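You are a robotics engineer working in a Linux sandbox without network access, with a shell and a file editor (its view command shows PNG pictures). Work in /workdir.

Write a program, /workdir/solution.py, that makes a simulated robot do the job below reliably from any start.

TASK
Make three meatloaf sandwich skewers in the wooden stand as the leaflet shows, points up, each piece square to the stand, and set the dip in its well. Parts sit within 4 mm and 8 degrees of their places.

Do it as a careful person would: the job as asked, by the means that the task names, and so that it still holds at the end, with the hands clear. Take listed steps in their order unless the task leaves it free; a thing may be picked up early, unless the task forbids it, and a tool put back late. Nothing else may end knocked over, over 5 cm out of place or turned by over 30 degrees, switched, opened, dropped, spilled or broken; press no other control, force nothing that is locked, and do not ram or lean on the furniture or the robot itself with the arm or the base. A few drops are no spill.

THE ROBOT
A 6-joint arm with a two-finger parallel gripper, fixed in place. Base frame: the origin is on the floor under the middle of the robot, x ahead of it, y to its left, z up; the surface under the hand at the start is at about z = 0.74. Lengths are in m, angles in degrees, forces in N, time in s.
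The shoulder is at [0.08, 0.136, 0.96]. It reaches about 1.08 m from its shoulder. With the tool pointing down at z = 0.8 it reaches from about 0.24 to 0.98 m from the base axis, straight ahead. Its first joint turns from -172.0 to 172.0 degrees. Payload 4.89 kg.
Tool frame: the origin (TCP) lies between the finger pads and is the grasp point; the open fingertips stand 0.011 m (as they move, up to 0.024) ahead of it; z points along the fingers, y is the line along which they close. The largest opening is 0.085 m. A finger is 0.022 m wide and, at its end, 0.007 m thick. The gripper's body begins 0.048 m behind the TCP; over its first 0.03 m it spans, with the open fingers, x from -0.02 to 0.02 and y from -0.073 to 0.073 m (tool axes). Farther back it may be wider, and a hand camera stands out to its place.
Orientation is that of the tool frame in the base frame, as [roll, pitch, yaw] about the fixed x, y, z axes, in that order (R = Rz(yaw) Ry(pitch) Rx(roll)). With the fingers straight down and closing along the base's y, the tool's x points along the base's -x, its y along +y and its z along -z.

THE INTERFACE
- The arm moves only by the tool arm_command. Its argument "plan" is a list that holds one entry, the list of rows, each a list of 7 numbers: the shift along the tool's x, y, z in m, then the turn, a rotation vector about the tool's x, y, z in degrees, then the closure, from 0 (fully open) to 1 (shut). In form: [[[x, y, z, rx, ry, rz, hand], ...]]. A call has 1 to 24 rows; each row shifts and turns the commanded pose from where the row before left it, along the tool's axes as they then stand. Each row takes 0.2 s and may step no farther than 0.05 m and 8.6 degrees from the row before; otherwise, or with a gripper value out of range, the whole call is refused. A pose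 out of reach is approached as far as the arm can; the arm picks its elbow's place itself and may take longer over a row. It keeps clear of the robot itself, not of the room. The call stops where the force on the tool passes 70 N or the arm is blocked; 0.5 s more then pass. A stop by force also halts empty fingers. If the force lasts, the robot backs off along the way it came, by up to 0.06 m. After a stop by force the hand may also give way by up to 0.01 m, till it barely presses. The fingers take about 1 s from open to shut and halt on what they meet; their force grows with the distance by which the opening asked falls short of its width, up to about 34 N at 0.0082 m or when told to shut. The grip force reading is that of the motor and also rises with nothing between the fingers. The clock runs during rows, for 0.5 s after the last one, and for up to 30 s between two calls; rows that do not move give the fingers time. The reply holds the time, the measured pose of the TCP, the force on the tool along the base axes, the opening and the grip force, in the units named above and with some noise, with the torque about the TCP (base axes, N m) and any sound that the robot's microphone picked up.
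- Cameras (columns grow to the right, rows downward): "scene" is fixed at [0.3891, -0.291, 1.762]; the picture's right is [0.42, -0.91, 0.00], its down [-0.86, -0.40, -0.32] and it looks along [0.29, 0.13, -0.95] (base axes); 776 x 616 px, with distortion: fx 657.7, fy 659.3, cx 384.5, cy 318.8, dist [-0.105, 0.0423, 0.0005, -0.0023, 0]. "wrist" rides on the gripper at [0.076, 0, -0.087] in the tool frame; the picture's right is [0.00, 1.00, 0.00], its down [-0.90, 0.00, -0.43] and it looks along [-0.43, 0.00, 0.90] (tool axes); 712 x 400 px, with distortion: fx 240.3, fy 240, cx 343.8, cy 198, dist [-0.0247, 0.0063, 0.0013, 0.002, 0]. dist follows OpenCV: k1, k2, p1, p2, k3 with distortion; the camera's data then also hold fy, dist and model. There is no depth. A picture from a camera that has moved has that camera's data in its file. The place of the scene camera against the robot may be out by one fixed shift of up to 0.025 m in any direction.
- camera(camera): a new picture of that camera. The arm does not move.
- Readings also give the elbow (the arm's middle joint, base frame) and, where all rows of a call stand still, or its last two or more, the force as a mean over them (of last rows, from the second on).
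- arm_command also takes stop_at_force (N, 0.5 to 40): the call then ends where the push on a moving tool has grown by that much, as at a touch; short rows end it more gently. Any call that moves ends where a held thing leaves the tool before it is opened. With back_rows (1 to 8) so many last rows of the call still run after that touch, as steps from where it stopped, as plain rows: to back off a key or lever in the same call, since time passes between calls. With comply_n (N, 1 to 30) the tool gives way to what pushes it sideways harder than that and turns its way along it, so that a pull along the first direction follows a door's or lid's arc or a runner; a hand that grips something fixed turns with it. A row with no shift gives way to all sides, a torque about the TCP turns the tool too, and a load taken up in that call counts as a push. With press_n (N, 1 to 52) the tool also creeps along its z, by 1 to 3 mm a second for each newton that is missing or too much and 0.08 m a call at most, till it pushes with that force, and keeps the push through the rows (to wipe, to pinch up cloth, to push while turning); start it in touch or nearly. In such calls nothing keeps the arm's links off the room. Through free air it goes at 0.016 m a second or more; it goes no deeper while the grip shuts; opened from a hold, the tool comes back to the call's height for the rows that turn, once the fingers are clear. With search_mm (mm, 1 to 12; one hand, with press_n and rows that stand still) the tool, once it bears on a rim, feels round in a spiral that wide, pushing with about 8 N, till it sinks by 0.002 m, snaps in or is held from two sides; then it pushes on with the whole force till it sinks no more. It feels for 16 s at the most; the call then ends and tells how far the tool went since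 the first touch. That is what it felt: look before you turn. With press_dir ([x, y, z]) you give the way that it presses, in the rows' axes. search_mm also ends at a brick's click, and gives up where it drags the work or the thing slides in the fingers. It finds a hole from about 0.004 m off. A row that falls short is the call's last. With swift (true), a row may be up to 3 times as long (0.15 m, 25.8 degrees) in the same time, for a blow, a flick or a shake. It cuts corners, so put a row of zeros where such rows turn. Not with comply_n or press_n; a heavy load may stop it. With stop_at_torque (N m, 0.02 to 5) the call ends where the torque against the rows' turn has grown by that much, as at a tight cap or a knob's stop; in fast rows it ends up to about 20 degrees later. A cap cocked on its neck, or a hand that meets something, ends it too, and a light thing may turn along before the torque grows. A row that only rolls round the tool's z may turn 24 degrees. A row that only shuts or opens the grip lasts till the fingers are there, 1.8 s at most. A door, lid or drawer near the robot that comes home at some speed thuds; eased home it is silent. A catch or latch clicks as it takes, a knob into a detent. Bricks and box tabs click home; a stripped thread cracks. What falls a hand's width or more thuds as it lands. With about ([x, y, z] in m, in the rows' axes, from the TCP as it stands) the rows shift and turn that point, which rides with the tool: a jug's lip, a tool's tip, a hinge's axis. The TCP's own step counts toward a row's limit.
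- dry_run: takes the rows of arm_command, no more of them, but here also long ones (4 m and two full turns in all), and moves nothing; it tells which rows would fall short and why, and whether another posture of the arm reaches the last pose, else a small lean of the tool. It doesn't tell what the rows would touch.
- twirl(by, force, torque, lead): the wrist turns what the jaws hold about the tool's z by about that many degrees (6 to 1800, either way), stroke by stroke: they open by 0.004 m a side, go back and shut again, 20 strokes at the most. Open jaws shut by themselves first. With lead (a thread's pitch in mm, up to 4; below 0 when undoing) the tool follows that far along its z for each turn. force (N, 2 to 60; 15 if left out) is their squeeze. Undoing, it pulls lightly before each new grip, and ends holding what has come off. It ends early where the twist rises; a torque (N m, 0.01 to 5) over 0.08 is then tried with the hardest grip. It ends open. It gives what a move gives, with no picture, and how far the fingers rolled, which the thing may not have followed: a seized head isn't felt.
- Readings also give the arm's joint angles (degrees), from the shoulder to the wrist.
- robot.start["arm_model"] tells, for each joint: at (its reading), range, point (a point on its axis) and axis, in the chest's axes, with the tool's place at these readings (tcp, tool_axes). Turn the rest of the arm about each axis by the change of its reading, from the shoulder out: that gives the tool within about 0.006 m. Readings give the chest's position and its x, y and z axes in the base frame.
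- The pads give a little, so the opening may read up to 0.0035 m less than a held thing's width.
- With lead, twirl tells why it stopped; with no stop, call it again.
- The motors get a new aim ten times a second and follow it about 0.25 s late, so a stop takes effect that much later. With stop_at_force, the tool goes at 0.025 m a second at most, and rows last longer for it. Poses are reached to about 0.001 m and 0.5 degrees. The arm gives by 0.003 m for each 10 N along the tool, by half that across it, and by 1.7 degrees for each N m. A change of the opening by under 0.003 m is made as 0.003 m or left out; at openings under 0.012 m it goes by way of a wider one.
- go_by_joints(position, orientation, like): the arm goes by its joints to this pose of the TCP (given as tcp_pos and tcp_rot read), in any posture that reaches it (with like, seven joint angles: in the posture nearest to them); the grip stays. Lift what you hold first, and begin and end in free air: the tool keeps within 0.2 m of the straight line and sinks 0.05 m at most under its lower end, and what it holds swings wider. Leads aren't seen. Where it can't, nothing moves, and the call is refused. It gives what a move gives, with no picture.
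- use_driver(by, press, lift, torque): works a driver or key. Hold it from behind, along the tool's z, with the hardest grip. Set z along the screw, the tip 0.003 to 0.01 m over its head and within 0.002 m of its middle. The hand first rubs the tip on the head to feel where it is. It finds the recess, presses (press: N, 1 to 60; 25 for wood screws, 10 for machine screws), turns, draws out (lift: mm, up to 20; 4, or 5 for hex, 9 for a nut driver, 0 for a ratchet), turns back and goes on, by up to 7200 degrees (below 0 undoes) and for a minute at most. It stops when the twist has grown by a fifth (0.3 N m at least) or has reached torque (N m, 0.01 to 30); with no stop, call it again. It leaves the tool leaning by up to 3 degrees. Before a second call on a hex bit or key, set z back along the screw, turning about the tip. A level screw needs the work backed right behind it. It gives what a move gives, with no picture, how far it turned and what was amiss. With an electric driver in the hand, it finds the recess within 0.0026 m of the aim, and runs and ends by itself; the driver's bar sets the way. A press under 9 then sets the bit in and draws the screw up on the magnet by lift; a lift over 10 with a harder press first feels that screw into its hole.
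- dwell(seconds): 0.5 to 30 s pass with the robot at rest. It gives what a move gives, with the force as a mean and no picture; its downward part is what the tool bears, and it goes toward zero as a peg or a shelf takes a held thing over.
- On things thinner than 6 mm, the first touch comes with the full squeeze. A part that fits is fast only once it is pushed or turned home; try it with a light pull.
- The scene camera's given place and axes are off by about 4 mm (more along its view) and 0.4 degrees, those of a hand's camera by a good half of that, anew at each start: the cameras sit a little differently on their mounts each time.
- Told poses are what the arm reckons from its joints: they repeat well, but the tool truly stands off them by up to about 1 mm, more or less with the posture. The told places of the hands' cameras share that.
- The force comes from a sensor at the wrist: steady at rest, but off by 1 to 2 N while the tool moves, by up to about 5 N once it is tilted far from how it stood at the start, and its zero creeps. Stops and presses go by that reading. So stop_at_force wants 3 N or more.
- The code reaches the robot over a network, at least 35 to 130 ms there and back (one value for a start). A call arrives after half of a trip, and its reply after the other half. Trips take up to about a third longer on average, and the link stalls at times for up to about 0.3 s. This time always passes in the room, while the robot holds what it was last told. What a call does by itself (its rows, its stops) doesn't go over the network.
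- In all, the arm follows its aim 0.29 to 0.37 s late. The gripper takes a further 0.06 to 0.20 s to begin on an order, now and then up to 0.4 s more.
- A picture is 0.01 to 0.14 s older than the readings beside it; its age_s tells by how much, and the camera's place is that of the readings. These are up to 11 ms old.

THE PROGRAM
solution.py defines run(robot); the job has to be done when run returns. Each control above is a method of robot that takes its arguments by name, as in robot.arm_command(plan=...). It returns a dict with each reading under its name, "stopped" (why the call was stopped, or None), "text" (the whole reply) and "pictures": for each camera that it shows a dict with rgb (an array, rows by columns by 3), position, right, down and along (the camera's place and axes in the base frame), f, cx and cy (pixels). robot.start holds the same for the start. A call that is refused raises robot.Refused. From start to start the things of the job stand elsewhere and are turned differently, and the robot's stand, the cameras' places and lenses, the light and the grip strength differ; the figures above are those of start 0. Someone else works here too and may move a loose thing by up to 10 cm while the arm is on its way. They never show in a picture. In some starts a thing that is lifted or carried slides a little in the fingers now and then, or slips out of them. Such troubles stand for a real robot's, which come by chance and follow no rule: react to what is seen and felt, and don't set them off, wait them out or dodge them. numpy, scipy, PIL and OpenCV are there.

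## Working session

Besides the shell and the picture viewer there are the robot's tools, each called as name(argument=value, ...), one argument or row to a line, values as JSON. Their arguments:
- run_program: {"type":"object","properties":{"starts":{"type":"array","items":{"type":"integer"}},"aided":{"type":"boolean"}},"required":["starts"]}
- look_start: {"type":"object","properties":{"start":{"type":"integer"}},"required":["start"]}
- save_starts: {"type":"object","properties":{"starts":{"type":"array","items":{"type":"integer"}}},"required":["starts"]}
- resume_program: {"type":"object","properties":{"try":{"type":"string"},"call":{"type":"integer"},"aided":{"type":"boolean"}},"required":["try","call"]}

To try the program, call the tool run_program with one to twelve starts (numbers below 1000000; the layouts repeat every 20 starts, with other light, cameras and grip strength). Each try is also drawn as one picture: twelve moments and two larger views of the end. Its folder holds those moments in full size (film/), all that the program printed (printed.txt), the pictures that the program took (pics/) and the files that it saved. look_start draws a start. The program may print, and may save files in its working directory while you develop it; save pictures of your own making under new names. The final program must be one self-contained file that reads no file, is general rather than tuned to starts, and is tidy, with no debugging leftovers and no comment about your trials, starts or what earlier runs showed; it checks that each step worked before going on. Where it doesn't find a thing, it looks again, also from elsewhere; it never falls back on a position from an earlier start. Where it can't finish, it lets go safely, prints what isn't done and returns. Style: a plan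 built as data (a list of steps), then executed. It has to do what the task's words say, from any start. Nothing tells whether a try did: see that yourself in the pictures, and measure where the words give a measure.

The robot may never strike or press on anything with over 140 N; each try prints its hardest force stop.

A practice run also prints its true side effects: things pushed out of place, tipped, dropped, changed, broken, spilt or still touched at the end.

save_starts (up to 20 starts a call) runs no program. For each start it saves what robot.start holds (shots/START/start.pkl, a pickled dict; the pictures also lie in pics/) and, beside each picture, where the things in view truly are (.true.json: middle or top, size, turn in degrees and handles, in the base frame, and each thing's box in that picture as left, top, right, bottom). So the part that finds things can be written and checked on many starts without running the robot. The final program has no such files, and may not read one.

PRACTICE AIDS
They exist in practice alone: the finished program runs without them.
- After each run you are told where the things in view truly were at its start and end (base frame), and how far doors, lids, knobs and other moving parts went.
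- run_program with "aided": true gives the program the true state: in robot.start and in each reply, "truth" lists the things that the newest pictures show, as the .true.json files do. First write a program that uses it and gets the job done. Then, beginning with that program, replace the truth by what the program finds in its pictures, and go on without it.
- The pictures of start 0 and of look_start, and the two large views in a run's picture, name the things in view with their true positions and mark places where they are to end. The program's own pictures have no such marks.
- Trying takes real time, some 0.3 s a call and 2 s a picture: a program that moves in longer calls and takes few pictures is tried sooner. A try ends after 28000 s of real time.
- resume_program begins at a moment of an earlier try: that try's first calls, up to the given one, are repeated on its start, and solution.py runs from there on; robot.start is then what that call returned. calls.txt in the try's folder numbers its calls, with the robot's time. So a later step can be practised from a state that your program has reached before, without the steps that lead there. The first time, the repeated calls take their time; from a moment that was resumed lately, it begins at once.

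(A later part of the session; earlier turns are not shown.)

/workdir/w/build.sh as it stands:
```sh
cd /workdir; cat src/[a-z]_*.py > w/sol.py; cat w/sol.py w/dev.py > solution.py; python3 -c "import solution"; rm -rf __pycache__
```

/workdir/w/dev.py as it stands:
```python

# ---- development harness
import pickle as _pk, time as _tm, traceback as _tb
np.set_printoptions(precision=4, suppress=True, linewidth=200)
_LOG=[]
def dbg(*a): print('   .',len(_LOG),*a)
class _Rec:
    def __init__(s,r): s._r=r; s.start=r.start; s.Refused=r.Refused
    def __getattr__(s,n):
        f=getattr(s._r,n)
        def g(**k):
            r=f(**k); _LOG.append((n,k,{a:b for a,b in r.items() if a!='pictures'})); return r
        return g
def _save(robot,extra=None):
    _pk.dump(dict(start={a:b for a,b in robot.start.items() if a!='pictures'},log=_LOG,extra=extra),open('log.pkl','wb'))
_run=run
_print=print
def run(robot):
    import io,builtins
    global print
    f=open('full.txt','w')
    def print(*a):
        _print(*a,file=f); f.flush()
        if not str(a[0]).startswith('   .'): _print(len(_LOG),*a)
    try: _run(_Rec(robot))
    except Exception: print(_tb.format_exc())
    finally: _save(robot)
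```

```bash
cd /workdir && sh w/build.sh && wc -l src/*.py && ls runs | tail -8 && for r in runs/017_*; do echo $r; grep -n "skewer_on\|stray" $r/full.txt | head -30; done
```

```text
  168 src/a_head.py
  135 src/b_view.py
  222 src/c_stand.py
  277 src/d_things.py
  139 src/d_tstray.py
  248 src/e_hand.py
  704 src/f_job.py
   54 src/g_plan.py
 1947 total
016_start41
016_start42
016_start47
016_start50
017_start41
017_start42
017_start47
017_start50
runs/017_start41
19:   . 96 skewer_on [0.1908 0.0425] 0.31508097
20:   . 96 skewer_on [0.0735 0.3369] 0.3003799
21:   . 96 skewer_on [0.2084 0.0579] 0.29798168
22:   . 96 skewer_on [0.0575 0.2785] 0.30548796
23:   . 96 skewer_on [0.2776 0.0519] 0.31077278
24:   . 96 skewer_on [0.0559 0.2761] 0.29778644
25:   . 96 skewer_on [0.0338 0.0929] 0.09874599
26:   . 96 skewer_on [0.0365 0.0218] 0.064646885
27:   . 96 skewer_on [0.0274 0.1093] 0.09516947
28:   . 96 skewer_on [0.0291 0.0292] 0.058590546
29:   . 96 skewer_on [0.3242 0.0729] 0.30901468
30:   . 96 skewer_on [0.0508 0.279 ] 0.30352414
31:   . 96 find_stray [(array([0.6247, 0.0138, 0.7785]), np.float32(0.45)), (array([0.6245, 0.0139, 0.7786]), np.float32(0.46)), (array([0.6244, 0.0139, 0.7786]), np.float32(0.45)), (array([0.6243, 0.0139, 0.7786]), np.float32(0.46))]
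32:   . 111 skewer_on [0.0053 0.0916] 0.38533637
33:   . 111 skewer_on [0.0165 0.0831] 0.37303567
34:   . 111 stray [0.6245 0.0139 0.7786] 89.05979780891832 -> [0.6235 0.0143 0.7784] [-0.959   0.2832  0.0072] 89.58751449107694 0.5595535
35:   stray: true [0.623, 0.014, 0.778] 90 err [0.5 0.3 0.4] tilt 89.6
36:   . 111 take stray [0.5913 0.0238 0.7944] -16.451429099341635 39.999999999999986 0.0142 0.026234194283602633
56:   . 195 skewer_on [-0.0135  0.1091] 0.41398472
57:   . 195 skewer_on [-0.0021  0.154 ] 0.4210136
58:   . 195 skewer_on [0.0033 0.1559] 0.40070224
59:   . 195 skewer_on [-0.001   0.1474] 0.41713038
60:   . 195 skewer_on [0.0161 0.1099] 0.426005
61:   . 195 skewer_on [-0.0038  0.1552] 0.4216271
62:   . 195 skewer_on [-0.0056  0.1423] 0.42304736
63:   . 195 skewer_on [-0.0071  0.1615] 0.42048225
64:   . 195 skewer_on [0.0001 0.1306] 0.4329388
65:   . 195 skewer_on [-0.0014  0.0973] 0.42787975
66:   . 195 skewer_on [ 0.0251 -0.0333] 0.13524528
67:   . 195 skewer_on [-0.0041  0.0041] 0.059531406
runs/017_start42
19:   . 96 skewer_on [0.1114 0.0004] 0.48320934
20:   . 96 skewer_on [0.0489 0.1746] 0.48939407
21:   . 96 skewer_on [0.1658 0.0096] 0.48838705
22:   . 96 skewer_on [0.0483 0.1732] 0.4892396
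23:   . 96 skewer_on [0.1553 0.0039] 0.49259377
24:   . 96 skewer_on [0.0447 0.1782] 0.4890563
25:   . 96 skewer_on [0.2576 0.3593] 0.35523283
26:   . 96 skewer_on [0.2772 0.1289] 0.48679978
27:   . 96 skewer_on [ 0.1472 -0.0019] 0.20102507
28:   . 96 skewer_on [0.0207 0.16  ] 0.19807048
29:   . 96 skewer_on [ 0.1735 -0.0023] 0.20821597
30:   . 96 skewer_on [0.0204 0.1399] 0.1940508
31:   . 96 find_stray [(array([ 0.5751, -0.0859,  0.7787]), np.float64(0.63)), (array([ 0.5751, -0.0859,  0.7788]), np.float64(0.63)), (array([ 0.5749, -0.0858,  0.7787]), np.float64(0.63)), (array([ 0.7978, -0.1264,  0.7459]), np.float32(0.3)), (array([ 0.7978, -0.1265,  0.7459]), np.float32(0.29))]
32:   . 111 skewer_on [0.0252 0.1607] 0.44719154
33:   . 111 skewer_on [0.0321 0.1697] 0.4353012
34:   . 111 stray [ 0.5749 -0.0858  0.7787] 89.56650071496375 -> [ 0.5754 -0.0859  0.7787] [-0.965   0.262   0.0108] 89.37836378822739 0.65295184
35:   stray: true [0.575, -0.084, 0.778] 90 err [ 0.4 -1.9  0.7] tilt 89.4
36:   . 111 take stray [ 0.5665 -0.0835  0.8017] -15.18871721126502 49.99999999999998 0.0142 0.02438924513115494
81:   . 277 skewer_on [0.0951 0.0252] 0.4257803
82:   . 277 skewer_on [0.0373 0.0856] 0.41926637
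83:   . 277 skewer_on [0.1037 0.0139] 0.4218966
84:   . 277 skewer_on [0.0462 0.0899] 0.42002806
85:   . 277 skewer_on [0.0989 0.0294] 0.4245153
86:   . 277 skewer_on [0.0479 0.0872] 0.42364126
87:   . 277 skewer_on [0.0918 0.0339] 0.42584342
88:   . 277 skewer_on [0.0447 0.0779] 0.4205402
89:   . 277 skewer_on [0.0006 0.0228] 0.08239661
90:   . 277 skewer_on [0.0046 0.014 ] 0.026387393
91:   . 277 skewer_on [0.1005 0.0488] 0.4278755
92:   . 277 skewer_on [0.0467 0.0827] 0.41820008
runs/017_start47
19:   . 96 skewer_on [0.0901 0.0527] 0.4005562
20:   . 96 skewer_on [0.0185 0.1297] 0.4095437
21:   . 96 skewer_on [0.0995 0.0562] 0.4016896
22:   . 96 skewer_on [0.0045 0.1   ] 0.41262907
23:   . 96 skewer_on [0.129  0.0687] 0.4035582
24:   . 96 skewer_on [0.0199 0.1265] 0.40968692
25:   . 96 skewer_on [0.0394 0.0312] 0.38522804
26:   . 96 skewer_on [0.0081 0.0993] 0.4118517
27:   . 96 skewer_on [-0.0167  0.0144] 0.35492617
28:   . 96 skewer_on [0.125  0.0129] 0.4129946
29:   . 96 skewer_on [ 0.0701 -0.0276] 0.2085776
30:   . 96 skewer_on [0.0378 0.0062] 0.22175907
31:   . 96 find_stray [(array([0.6884, 0.0519, 0.7794]), np.float32(0.61)), (array([0.688 , 0.0518, 0.7789]), np.float32(0.62)), (array([0.6885, 0.0518, 0.7793]), np.float32(0.61)), (array([0.6881, 0.0518, 0.7789]), np.float32(0.62)), (array([0.688 , 0.052 , 0.7792]), np.float32(0.62))]
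32:   . 111 skewer_on [0.0319 0.1266] 0.32554552
33:   . 111 skewer_on [0.037  0.1166] 0.31838882
34:   . 111 stray [0.688  0.052  0.7792] 89.24316894302949 -> [0.689  0.0521 0.7777] [-0.9828  0.184  -0.0138] 90.78839064158791 0.47758323
35:   stray: true [0.688, 0.053, 0.778] 90 err [ 1.  -0.9 -0.3] tilt 90.8
36:   . 111 take stray [0.6457 0.0602 0.7929] -10.60462106779061 39.99999999999999 0.0142 0.02595758151572884
56:   . 195 skewer_on [0.1003] 0.31881726
57:   . 195 skewer_on [0.1569] 0.31686497
58:   . 195 skewer_on [-0.0574  0.1144] 0.21583533
59:   . 195 skewer_on [-0.0274  0.1068] 0.19765371
60:   . 195 skewer_on [0.0709 0.0803] 0.29313064
61:   . 195 skewer_on [0.0076 0.0406] 0.1471853
62:   . 195 skewer_on [0.0851 0.0489] 0.28185055
63:   . 195 skewer_on [0.027  0.0189] 0.15542637
64:   . 195 skewer_on [0.0832 0.0711] 0.29613572
65:   . 195 skewer_on [0.0327 0.0166] 0.14467156
66:   . 195 skewer_on [-0.054  0.155] 0.36690378
67:   . 195 skewer_on [-0.0214  0.167 ] 0.3754531
runs/017_start50
19:   . 96 skewer_on [0.0106 0.0314] 0.42560887
20:   . 96 skewer_on [0.1108 0.0156] 0.4413154
21:   . 96 skewer_on [0.1258 0.0189] 0.428223
22:   . 96 skewer_on [0.0131 0.0996] 0.42839947
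23:   . 96 skewer_on [0.0577 0.0062] 0.21038505
24:   . 96 skewer_on [0.1536 0.0325] 0.19345295
25:   . 96 skewer_on [0.0128 0.0261] 0.41987562
26:   . 96 skewer_on [0.1019 0.0198] 0.4447435
27:   . 96 skewer_on [0.2742 0.041 ] 0.46134657
28:   . 96 skewer_on [0.0433 0.2417] 0.45670658
29:   . 96 skewer_on [0.0666 0.0282] 0.45057943
30:   . 96 skewer_on [0.0251 0.109 ] 0.43910506
31:   . 96 find_stray [(array([ 0.5876, -0.0908,  0.7769]), np.float64(0.64)), (array([ 0.5886, -0.0911,  0.7766]), np.float64(0.63)), (array([ 0.5878, -0.0908,  0.7769]), np.float64(0.64)), (array([ 0.5882, -0.0909,  0.7768]), np.float64(0.64))]
32:   . 111 skewer_on [0.0298 0.1203] 0.3611444
33:   . 111 skewer_on [0.0322 0.1282] 0.37074187
34:   . 111 stray [ 0.5882 -0.0909  0.7768] 90.90627334802932 -> [ 0.5891 -0.0912  0.7769] [-0.9627  0.2703  0.0079] 89.5494294376628 0.5561128
35:   stray: true [0.589, -0.09, 0.778] 90 err [ 0.1 -1.2 -1.1] tilt 89.5
36:   . 111 take stray [ 0.5705 -0.086   0.8   ] -15.68242895328778 49.99999999999997 0.0142 0.02468727028418685
57:   . 194 skewer_on [0.1311 0.1736] 0.42348737
58:   . 194 skewer_on [0.1424 0.1503] 0.41115224
59:   . 194 skewer_on [0.093  0.1808] 0.44155937
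60:   . 194 skewer_on [0.1415 0.129 ] 0.4131509
61:   . 194 skewer_on [0.0996 0.1788] 0.44071096
62:   . 194 skewer_on [0.1366 0.1551] 0.41212583
63:   . 194 skewer_on [0.0983 0.178 ] 0.43751058
64:   . 194 skewer_on [0.1371 0.1592] 0.4129467
65:   . 194 skewer_on [0.1225 0.1215] 0.3778894
66:   . 194 skewer_on [0.1516 0.1477] 0.4091968
67:   . 194 skewer_on [0.2594 0.1137] 0.4567075
68:   . 194 skewer_on [0.0427 0.2733] 0.47819388
```

```bash
cd /workdir && cat src/a_head.py src/b_view.py src/c_stand.py
```

```text
"""Make three meatloaf sandwich skewers in the wooden stand and set the dip in its well.

The job is the list PLAN near the end of the file; run() works through it.  Every place
comes from the hand camera, whose mounting is first calibrated on the holes of the stand.
Lengths are in metres, forces in newtons and angles in degrees.
"""
from dataclasses import dataclass
from functools import lru_cache
from itertools import product
from typing import Callable

import cv2
import numpy as np
from scipy import ndimage, optimize
from scipy.spatial.transform import Rotation


# --------------------------------------------------------------------------- the parts

@dataclass(frozen=True)
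class Kind:
    """A sort of loose part."""
    name: str
    width: float
    height: float
    is_round: bool
    count: int
    grips: tuple            # openings for a hold that leaves no dent, the lightest first
    hues: tuple = ()        # of its face in glare and in shade, as log(red / green), log(blue / green)
    slant: float = 7.0      # largest slant in the fingers with which it can be put in its place

    @property
    def size(self):
        return np.array([self.width, self.width, self.height])


TOAST = Kind("toast", 0.046, 0.014, False, 6, (0.0433, 0.0423), ((0.11, -0.34), (0.38, -0.64)))
MEATLOAF = Kind("meatloaf", 0.045, 0.016, False, 3, (0.0423, 0.0415), ((0.20, -0.12), (0.42, -0.36)))
CHEESE = Kind("cheese", 0.047, 0.010, False, 1, (0.0449, 0.0441), ((0.18, -0.80), (0.26, -1.60)))
TOMATO = Kind("tomato", 0.046, 0.010, True, 1, (0.0441,), ((0.55, -0.12), (1.20, -0.54)))
CUCUMBER = Kind("cucumber", 0.044, 0.010, True, 1, (0.0420,), ((-0.07, -0.30), (-0.14, -0.55)))
DIP = Kind("dip", 0.0446, 0.038, True, 1, (0.0425,))
SKEWER = Kind("skewer", 0.0042, 0.105, True, 3, (0.0,), slant=52.0)
FOODS = (TOAST, MEATLOAF, CHEESE, TOMATO, CUCUMBER)

TABLE_Z = 0.74                      # first guess only; heights are measured from the stand
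BOARD_THICKNESS = 0.012
BOARD_HUE = np.array([-0.13, 0.06])
FOOD_HOLE = 0.007
DIP_RIM = 0.0208                    # radius of the middle of the pot's rim
SKEWER_POINT = 0.008
SKEWER_LEAN = 0.045                 # largest slope that the play of a hole allows
STAND_SIZE = np.array([0.084, 0.300, 0.024])
STAND_HOLE = 0.005
STAND_HOLE_DEPTH = 0.020
STAND_HOLES = (0.112, 0.040, -0.032)    # along the stand from its middle, as on the leaflet
STAND_WELL = -0.108
WELL_RADIUS = 0.0233
WELL_DEPTH = 0.020
RACK_SIZE = np.array([0.024, 0.126, 0.020])
RACK_PITCH = 0.045

UP = np.array([0.0, 0.0, 1.0])


def dbg(*a): pass #DBG


class Trouble(Exception):
    """A step could not be done."""


# --------------------------------------------------------------------------- geometry

def turn(axis, degrees):
    return Rotation.from_euler(axis, degrees, degrees=True).as_matrix()


def tipped(lean):
    """The rotation by a horizontal rotation vector, in radians."""
    return Rotation.from_rotvec([lean[0], lean[1], 0.0]).as_matrix()


def pointing_down(yaw, pitch=0.0):
    """Tool axes with the fingers down; at yaw 0 the camera is on the robot's side."""
    return turn("z", yaw) @ turn("y", 180.0 + pitch)


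def wrap(degrees, period=360.0):
    return (degrees + period / 2) % period - period / 2


def unit(vector):
    return vector / np.linalg.norm(vector, axis=-1, keepdims=True)


def at_height(point, z):
    return np.array([point[0], point[1], z])


def flat_distance(a, b):
    return float(np.hypot(a[0] - b[0], a[1] - b[1]))


def circle(radius, count=24):
    angles = np.arange(count) * 2 * np.pi / count
    return radius * np.column_stack([np.cos(angles), np.sin(angles), np.zeros(count)])


def plane_grid(middle, half, step):
    """Points of a level rectangle; rows run along x and columns along y."""
    xs, ys = (np.arange(-round(h / step), round(h / step) + 1) * step for h in half)
    return np.stack(np.broadcast_arrays(xs[:, None], ys[None, :], 0.0), -1) + middle


@dataclass(eq=False)
class Block:
    """A box or an upright cylinder, placed by the middle of its top face."""
    top: np.ndarray
    axes: np.ndarray
    size: np.ndarray
    is_round: bool = False
    kind: Kind = None

    @classmethod
    def of(cls, kind, top, axes=None):
        return cls(np.array(top, float), np.eye(3) if axes is None else axes, kind.size, kind.is_round, kind)

    @property
    def middle(self):
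        return self.top - self.axes[:, 2] * self.size[2] / 2

    @property
    def yaw(self):
        return float(np.degrees(np.arctan2(self.axes[1, 0], self.axes[0, 0])))

    @property
    def tilt(self):
        return float(np.degrees(np.arccos(np.clip(self.axes[2, 2], -1, 1))))

    def point(self, x=0.0, y=0.0, z=0.0):
        return self.top + self.axes @ [x, y, z]

    def local(self, points):
        return (points - self.top) @ self.axes

    def surface(self, spacing=0.006):
        """Points on the block's sides."""
        ring = circle(1.0, 32)
        ring /= 1.0 if self.is_round else np.abs(ring).max(1, keepdims=True)
        depths = np.linspace(0, self.size[2], 2 + int(self.size[2] / spacing))
        return self.top + (ring * self.size / 2 - depths[:, None, None] * UP).reshape(-1, 3) @ self.axes.T

    def beside(self, points):
        """Signed distance of points from the block's outline, in the plane of its top."""
        local = self.local(points)[..., :2]
        if self.is_round:
            return np.linalg.norm(local, axis=-1) - self.size[0] / 2
        out = np.abs(local) - self.size[:2] / 2
        return np.linalg.norm(np.maximum(out, 0), axis=-1) + np.minimum(out.max(-1), 0)

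    def distance(self, points):
        """Signed distance of points from the block."""
        side = self.beside(points)
        over = np.abs(self.local(points)[..., 2] + self.size[2] / 2) - self.size[2] / 2
        return np.hypot(np.maximum(side, 0), np.maximum(over, 0)) + np.minimum(np.maximum(side, over), 0)


# --------------------------------------------------------------------------- pictures

class View:
    """A picture of the hand camera with its geometry and a correction of its mounting."""

    def __init__(self, picture, mount=np.zeros(6), hand=()):
        self.rgb = np.asarray(picture["rgb"], np.float32)
        told = np.column_stack([picture[name] for name in ("right", "down", "along")])
        self.told_axes = Rotation.from_matrix(told).as_matrix()
        self.told_position = np.array(picture["position"], float)
        self.focal = np.array([picture["f"], picture.get("fy", picture["f"])])
        self.principal = np.array([picture["cx"], picture["cy"]])
        self.dist = np.array(picture.get("dist", np.zeros(5)), float)
        self.remount(mount)
        self.clear = np.ones(self.rgb.shape[:2], np.float32)
        for corners in hand:
            self.cover(corners)

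    def remount(self, mount):
        self.position = self.told_position + self.told_axes @ mount[:3]
        self.axes = self.told_axes @ Rotation.from_rotvec(mount[3:]).as_matrix()

    def cover(self, corners):
        """Mark what a convex body hides."""
        hull = cv2.convexHull(np.round(self.pixels(corners)).astype(np.int32))
        cv2.fillConvexPoly(self.clear, hull, 0.0)
        cv2.polylines(self.clear, [hull], True, 0.0, 7)

    def pixels(self, points):
        local = (points - self.position) @ self.axes
        x, y = (np.clip(local[..., i] / np.maximum(local[..., 2], 1e-3), -2.5, 2.5) for i in (0, 1))
        k1, k2, p1, p2, k3 = self.dist
        r2 = x * x + y * y
        radial = 1 + r2 * (k1 + r2 * (k2 + r2 * k3))
        bent = np.stack([x * radial + 2 * p1 * x * y + p2 * (r2 + 2 * x * x),
                         y * radial + p1 * (r2 + 2 * y * y) + 2 * p2 * x * y], -1)
        return bent * self.focal + self.principal

    def ray(self, pixel):
        matrix = np.array([[self.focal[0], 0, self.principal[0]], [0, self.focal[1], self.principal[1]], [0, 0, 1]])
        ideal = cv2.undistortPoints(np.array([[pixel]], float), matrix, self.dist)[0, 0]
        return unit(self.axes @ [*ideal, 1.0])

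    def slide(self, point, anchor, normal=UP):
        """Where the line of sight through a point meets the plane through an anchor."""
        sight = point - self.position
        return self.position + sight * ((anchor - self.position) @ normal) / (sight @ normal)

    def _sample(self, image, points, border):
        pixels = self.pixels(points).astype(np.float32)
        table = pixels.reshape(len(pixels), -1, 2)
        values = cv2.remap(image, table, None, cv2.INTER_LINEAR, borderMode=border)
        return values.reshape(pixels.shape[:-1] + image.shape[2:])

    def colours(self, points):
        return self._sample(self.rgb, points, cv2.BORDER_REPLICATE)

    def sees(self, points):
        return self._sample(self.clear, points, cv2.BORDER_CONSTANT) > 0.99


def hue_of(colours):
    logs = np.log(colours + 4.0)
    return np.stack([logs[..., 0] - logs[..., 1], logs[..., 2] - logs[..., 1]], -1)


def blueness(colours):
    """From 0 on wood and food to 1 on the board."""
    ratio = (colours[..., 2] + 4.0) / (colours[..., 0] + 4.0)
    return np.clip((ratio - 0.75) / 0.2, 0, 1)


def peaks(score, floor, reach):
    """Indices of the local maxima above a floor, the highest first."""
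    found = np.argwhere((score == ndimage.maximum_filter(score, reach)) & (score > floor))
    return [tuple(index) for index in sorted(found, key=lambda index: -score[tuple(index)])]


def ring_extreme(image, radius, pick, count=12):
    """For each cell, the least or greatest value on a ring of cells round it."""
    shifts = np.round(circle(radius, count)[:, :2]).astype(int)
    return pick([np.roll(image, shift, (0, 1)) for shift in shifts], axis=0)


def find_dots(view, grid, diameter, floor=0.22):
    """Dark dots of about the given diameter on a level grid of points."""
    step = grid[1, 0, 0] - grid[0, 0, 0]
    light = np.log(view.colours(grid).max(-1) + 8.0)
    light = ndimage.gaussian_filter(light, 0.2 * diameter / step)
    depth = ring_extreme(light, 1.2 * diameter / step, np.min) - light
    depth *= ndimage.minimum_filter(view.sees(grid), round(3 * diameter / step), mode="constant")
    return [grid[index] for index in peaks(depth, floor, round(2 * diameter / step))]


def climb(score, start, steps, rounds=12):
    """Raise a score, which takes a stack of parameter rows, by trying steps that shrink."""
    moves = np.stack(np.meshgrid(*[(0, -1, 1)] * len(start)), -1).reshape(-1, len(start))
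    best, steps = np.array(start, float), np.array(steps, float)
    for _ in range(rounds):
        values = score(best + moves * steps)
        best = best + moves[values.argmax()] * steps
        if values.argmax() == 0:
            steps = steps / 2
    return best, float(values.max())


def centre_dot(view, point, diameter, axes=np.eye(3), reach=0.0025):
    """The exact middle of the dark dot within reach of a point, in the plane of the axes; None if there is none."""
    spokes = circle(1.0, 32) @ axes.T
    blur = max(0.12 * diameter, 0.9 * np.linalg.norm(point - view.position) / view.focal[0])

    def rises(shifts):
        middles = (point + shifts @ axes[:, :2].T)[:, None]
        inner, outer = (view.colours(middles + spokes * (diameter / 2 + k * blur)).max(-1) + 8.0 for k in (-1, 1))
        return (outer - inner) / (outer + inner)

    def score(shifts):
        rise = rises(shifts)
        return (rise / (np.abs(rise) + 0.4)).mean(1)

    shifts = plane_grid(np.zeros(3), (reach, reach), diameter / 14).reshape(-1, 3)[:, :2]
    shift, _ = climb(score, shifts[score(shifts).argmax()], (diameter / 28,) * 2, 6)
    middle = point + axes[:, :2] @ shift
    is_dot = np.percentile(rises(shift[None]), 20) > 0.06
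    return middle if is_dot and view.sees(middle + spokes * 0.7 * diameter).all() else None


def triangulate(sightings):
    """The point nearest to lines of sight, given as (view, point), and its largest miss."""
    across = [np.eye(3) - np.outer(*[unit(point - view.position)] * 2) for view, point in sightings]
    origins = [view.position for view, _ in sightings]
    point = np.linalg.solve(sum(across), sum(a @ o for a, o in zip(across, origins)))
    return point, max(np.linalg.norm(a @ (point - o)) for a, o in zip(across, origins))


# --------------------------------------------------------------------------- the fixed things

def find_stand(view):
    """The stand as a brown rectangle on the blue board, roughly; None if it is not in view."""
    step = 0.004
    top_z = TABLE_Z + BOARD_THICKNESS + STAND_SIZE[2]
    grid = plane_grid(at_height(view.position, top_z), (0.6, 0.6), step)
    seen = view.sees(grid)
    blue = np.where(seen, blueness(view.colours(grid)), 0.5).astype(np.float32)
    patch = plane_grid(np.zeros(3), (0.19, 0.19), step)
    best, stand = 0.6, None
    for yaw in range(-90, 90, 2):
        block = Block(np.zeros(3), turn("z", yaw), STAND_SIZE)
        beside = block.beside(patch)
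        inside, band = beside < -0.004, (beside > 0.006) & (beside < 0.022)
        score = cv2.filter2D(blue, -1, (band / band.sum() - inside / inside.sum()).astype(np.float32))
        index = np.unravel_index(score.argmax(), score.shape)
        if score[index] > best:
            best, stand = score[index], Block(grid[index], block.axes, STAND_SIZE)
    return stand


def stand_holes(stand):
    return np.array([stand.point(y=y) for y in STAND_HOLES])


def stand_from_holes(holes):
    along = unit(at_height(holes[0] - holes[-1], 0.0))
    axes = np.column_stack([np.cross(along, UP), along, UP])
    return Block(holes.mean(0) - along * np.mean(STAND_HOLES), axes, STAND_SIZE)


def orient_stand(view, rough):
    """The stand placed by its three holes, which also tell the end with the well; None if not seen."""
    dots = find_dots(view, plane_grid(rough.top, (0.17, 0.17), 0.001), STAND_HOLE, floor=0.12)
    best, stand = 0.002, None
    for flip in (0, 180):
        guess = stand_holes(Block(rough.top, rough.axes @ turn("z", flip), STAND_SIZE))
        near = [[dot for dot in dots if flat_distance(dot, hole) < 0.014] for hole in guess]
        for holes in (np.array([a, b, c]) for a in near[0] for b in near[1] for c in near[2]):
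            miss = np.linalg.norm(holes[0] + holes[2] - 2 * holes[1]) / 2
            if miss < best:
                best, stand = miss, stand_from_holes(holes)
    return stand


def calibrate(views, stand):
    """Fit the camera's mounting and the stand's place to the holes as seen in several views."""
    marks = list(stand_holes(stand))
    sizes = [STAND_HOLE] * 3
    for sighting in spot_foods(views[0], stand.top[2] - STAND_SIZE[2]):
        if 0.02 < stand.beside(sighting.point) < 0.15:
            marks.append(sighting.point)
            sizes.append(FOOD_HOLE)
    seen = []
    for view in views:
        for index, (mark, size) in enumerate(zip(marks, sizes)):
            dots = find_dots(view, plane_grid(mark, (0.022, 0.022), 0.001), size)
            dot = centre_dot(view, dots[0], size) if dots else None
            if dot is not None and unit(view.position - dot)[2] > 0.5:
                seen.append((view, index, view.pixels(dot)))
    if min(sum(index == hole for _, index, _ in seen) for hole in range(3)) < 3:
        return None

    def unpack(x):
        placed = Block(x[6:9], turn("z", np.degrees(x[9])), STAND_SIZE)
        return x[:6], placed, np.vstack([stand_holes(placed), x[10:].reshape(-1, 3)])

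    def misses(x):
        mount, _, points = unpack(x)
        for view in views:
            view.remount(mount)
        in_pictures = [view.pixels(points[index]) - pixel for view, index, pixel in seen]
        return np.concatenate(in_pictures + [mount[:3] / 0.02, mount[3:] / 0.03, x[10:] - start[10:]])

    start = np.concatenate([np.zeros(6), stand.top, [np.radians(stand.yaw)], *marks[3:]])
    fit = optimize.least_squares(misses, start, x_scale=0.001, loss="cauchy", f_scale=0.5)
    if np.median(np.abs(misses(fit.x)[:2 * len(seen)])) > 0.6:
        return None
    return unpack(fit.x)[:2]


def find_board(views, stand):
    """The blue board, from the straight edges between blue and wood round the stand."""
    step = 0.001
    grid = plane_grid(stand.point(z=-STAND_SIZE[2]), (0.36, 0.62), 0.003)
    blue = sum(view.sees(grid) * (blueness(view.colours(grid)) - 0.5) for view in views) > 0
    labels, _ = ndimage.label(ndimage.binary_opening(blue, iterations=3))
    board = labels == 1 + np.bincount(labels.ravel(), minlength=2)[1:].argmax()
    if board.sum() * 0.003 ** 2 < 0.08:
        return None
    (x, y), size, yaw = cv2.minAreaRect(np.float32(grid[board][:, :2] * 1000))
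    middle, size = np.array([x / 1000, y / 1000, grid[0, 0, 2]]), np.array(size) / 1000
    offsets = np.arange(-0.04, 0.02, step)

    def edge(axes, axis, sign):
        lengthwise = np.linspace(-0.45, 0.45, 80)[:, None, None] * size[1 - axis] * axes[:, 1 - axis]
        points = middle + lengthwise + sign * (size[axis] / 2 + offsets[:, None]) * axes[:, axis]
        seen = np.array([view.sees(points).all(1) for view in views])
        blue = np.array([blueness(view.colours(points)) for view in views])[seen].reshape(-1, len(offsets))
        drop = -ndimage.gaussian_filter1d(blue, 1.5, axis=1, order=1).sum(0)
        return drop.max(), sign * (size[axis] / 2 + offsets[drop.argmax()])

    def sides(axes):
        return np.array([[edge(axes, axis, sign) for sign in (-1, 1)] for axis in (0, 1)])

    axes = max((turn("z", yaw + more) for more in np.arange(-3, 3.1, 0.25)), key=lambda a: sides(a)[..., 0].sum())
    limits = sides(axes)[..., 1]
    return Block(middle + axes[:, :2] @ limits.mean(1), axes, np.array([*np.ptp(limits, axis=1), BOARD_THICKNESS]))


class Clutter:
    """Whatever stands beside the board and is not a part, such as the leaflet, taken as a steep mound."""
    STEP = 0.004
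    SLOPE = 0.35

    def __init__(self, views, board, things):
        self.table_z = board.top[2] - BOARD_THICKNESS
        grid = plane_grid(at_height(board.top, self.table_z), (0.40, 0.60), self.STEP)
        self.corner = grid[0, 0, :2]
        beside = board.beside(grid)
        looks, wood = np.zeros(grid.shape[:2]), np.zeros(grid.shape[:2], bool)
        for view in views:
            seen = view.sees(grid)
            hue = hue_of(view.colours(grid))
            fringe = seen & (beside > 0.01) & (beside < 0.035)
            if fringe.sum() > 200:
                wood |= seen & (np.linalg.norm(hue - np.median(hue[fringe], 0), axis=-1) < 0.13)
                looks += seen
        other = (looks > 0) & ~ndimage.binary_opening(wood) & (beside > 0.008)
        for thing in things:
            other &= thing.beside(grid) > 0.008
        other = ndimage.binary_opening(other, iterations=2)
        self.gap = (ndimage.distance_transform_edt(~other) - ndimage.distance_transform_edt(other)) * self.STEP

    def distance(self, points):
        cells = np.moveaxis((points[..., :2] - self.corner) / self.STEP, -1, 0)
        gap = ndimage.map_coordinates(self.gap, cells, order=1, mode="nearest")
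        return gap + self.SLOPE * (points[..., 2] - self.table_z)


# --------------------------------------------------------------------------- the skewers

@dataclass
class Shaft:
    """A standing skewer: a point of its axis inside the hole, and its slope."""
    pivot: np.ndarray
    slope: np.ndarray

    def at(self, z):
        return at_height(self.pivot[:2] + self.slope * (z - self.pivot[2]), z)


def find_rack(views, stand, board):
    """The rack, from the row of three thin upright lines that stand in it; None if they are not seen."""
    step = 0.002
    reach = np.abs(stand.axes.T @ board.axes) @ board.size / 2
    grid = plane_grid(np.zeros(3), reach[:2], step) @ stand.axes.T + board.top
    total, looks = np.zeros(grid.shape[:2]), np.zeros(grid.shape[:2])
    for view in views:
        sight = (grid - view.position) * [1, 1, 0]
        aside = 0.0045 * np.cross(unit(sight + 1e-9), UP)
        ridge = []
        for height in np.linspace(RACK_SIZE[2] + 0.008, 0.085, 7):
            left, mid, right = (np.log(view.colours(grid + UP * height + k * aside) + 8.0) for k in (-1, 0, 1))
            rise = np.minimum(left - mid, right - mid).clip(0) + np.minimum(mid - left, mid - right).clip(0)
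            ridge.append(np.sqrt(np.minimum(rise.max(-1), 0.4)))
        good = view.sees(grid + UP * 0.03) & view.sees(grid + UP * 0.085) & (np.linalg.norm(sight, axis=-1) > 0.08)
        total += good * np.log(ndimage.maximum_filter(np.mean(ridge, 0), 2) + 0.05)
        looks += good
    line = (np.exp(total / np.maximum(looks, 1)) - 0.05) * (looks > 2) * (stand.beside(grid) > 0.008)
    row = np.min([ndimage.shift(line, (0, k * RACK_PITCH / step), order=1) for k in (-1, 0, 1)], axis=0)
    index = np.unravel_index(row.argmax(), row.shape)
    if row[index] < 0.2:
        return None
    dbg('rack score', row[index], [row[i] for i in peaks(row,0,15)[1:2]])
    return Block(grid[index] + UP * RACK_SIZE[2], stand.axes, RACK_SIZE)


def fit_shaft(views, pivot, low, high, play):
    """Fit the two edges of a standing skewer between two heights, its pivot within play of the given one.

    None if the views show no skewer there.
    """
    step = 0.0002
    offsets = np.arange(-75, 76) * step
    heights = np.arange(low, high, 0.0015)
    shifts = plane_grid(np.zeros(3), (play, play), 0.0004).reshape(-1, 1, 3)
    slopes = plane_grid(np.zeros(3), (SKEWER_LEAN,) * 2, 0.003).reshape(-1, 3)
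    slopes = slopes[None, np.linalg.norm(slopes, axis=1) <= SKEWER_LEAN] + UP
    ends = [pivot + shifts + slopes * (z - pivot[2]) for z in (low, high)]
    share = np.linspace(0, 1, len(heights))[:, None, None]
    lines = np.arange(len(offsets))[:, None] * (1 - share) + np.arange(len(offsets)) * share
    scores = []
    for view in views:
        ahead = unit(at_height(pivot - view.position, 0.0))
        aside = np.cross(ahead, UP)
        strip = at_height(pivot, 0.0) + heights[:, None, None] * UP + offsets[:, None] * aside
        seen = view.sees(strip)[:, 40:-40].all(1)
        if seen.mean() < 0.5:
            continue
        light = np.log(view.colours(strip) + 8.0)
        slope = ndimage.gaussian_filter(light, (1.0, 1.5, 0), order=(0, 1, 0), mode="nearest")
        edge = np.linalg.norm(slope, axis=-1) / step * 0.001
        edge = edge / (edge + 0.3)
        left, right = (ndimage.shift(edge, (0, k * SKEWER.width / 2 / step), order=1) for k in (-1, 1))
        pair = np.sqrt(left * right)
        table = np.mean([np.interp(lines[i], np.arange(len(offsets)), pair[i]) for i in np.flatnonzero(seen)], 0)
        cells = []
        for end in ends:
            sight = end - view.position
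            cells.append((sight @ aside) * ((pivot - view.position) @ ahead) / (sight @ ahead) / step + 75)
        scores.append(ndimage.map_coordinates(table, cells, order=1) - np.median(table))
    if len(scores) < 2:
        return None
    score = np.mean(scores, 0)
    i, j = np.unravel_index(score.argmax(), score.shape)
    dbg('shaft', shifts[i, 0, :2] * 1000, np.degrees(slopes[0, j, :2]), np.array([s[i,j] for s in scores]), np.array([s.max() for s in scores]))
    contrast = np.median([one[i, j] for one in scores])
    return Shaft(pivot + shifts[i, 0], slopes[0, j, :2]) if contrast > 0.12 else None
```

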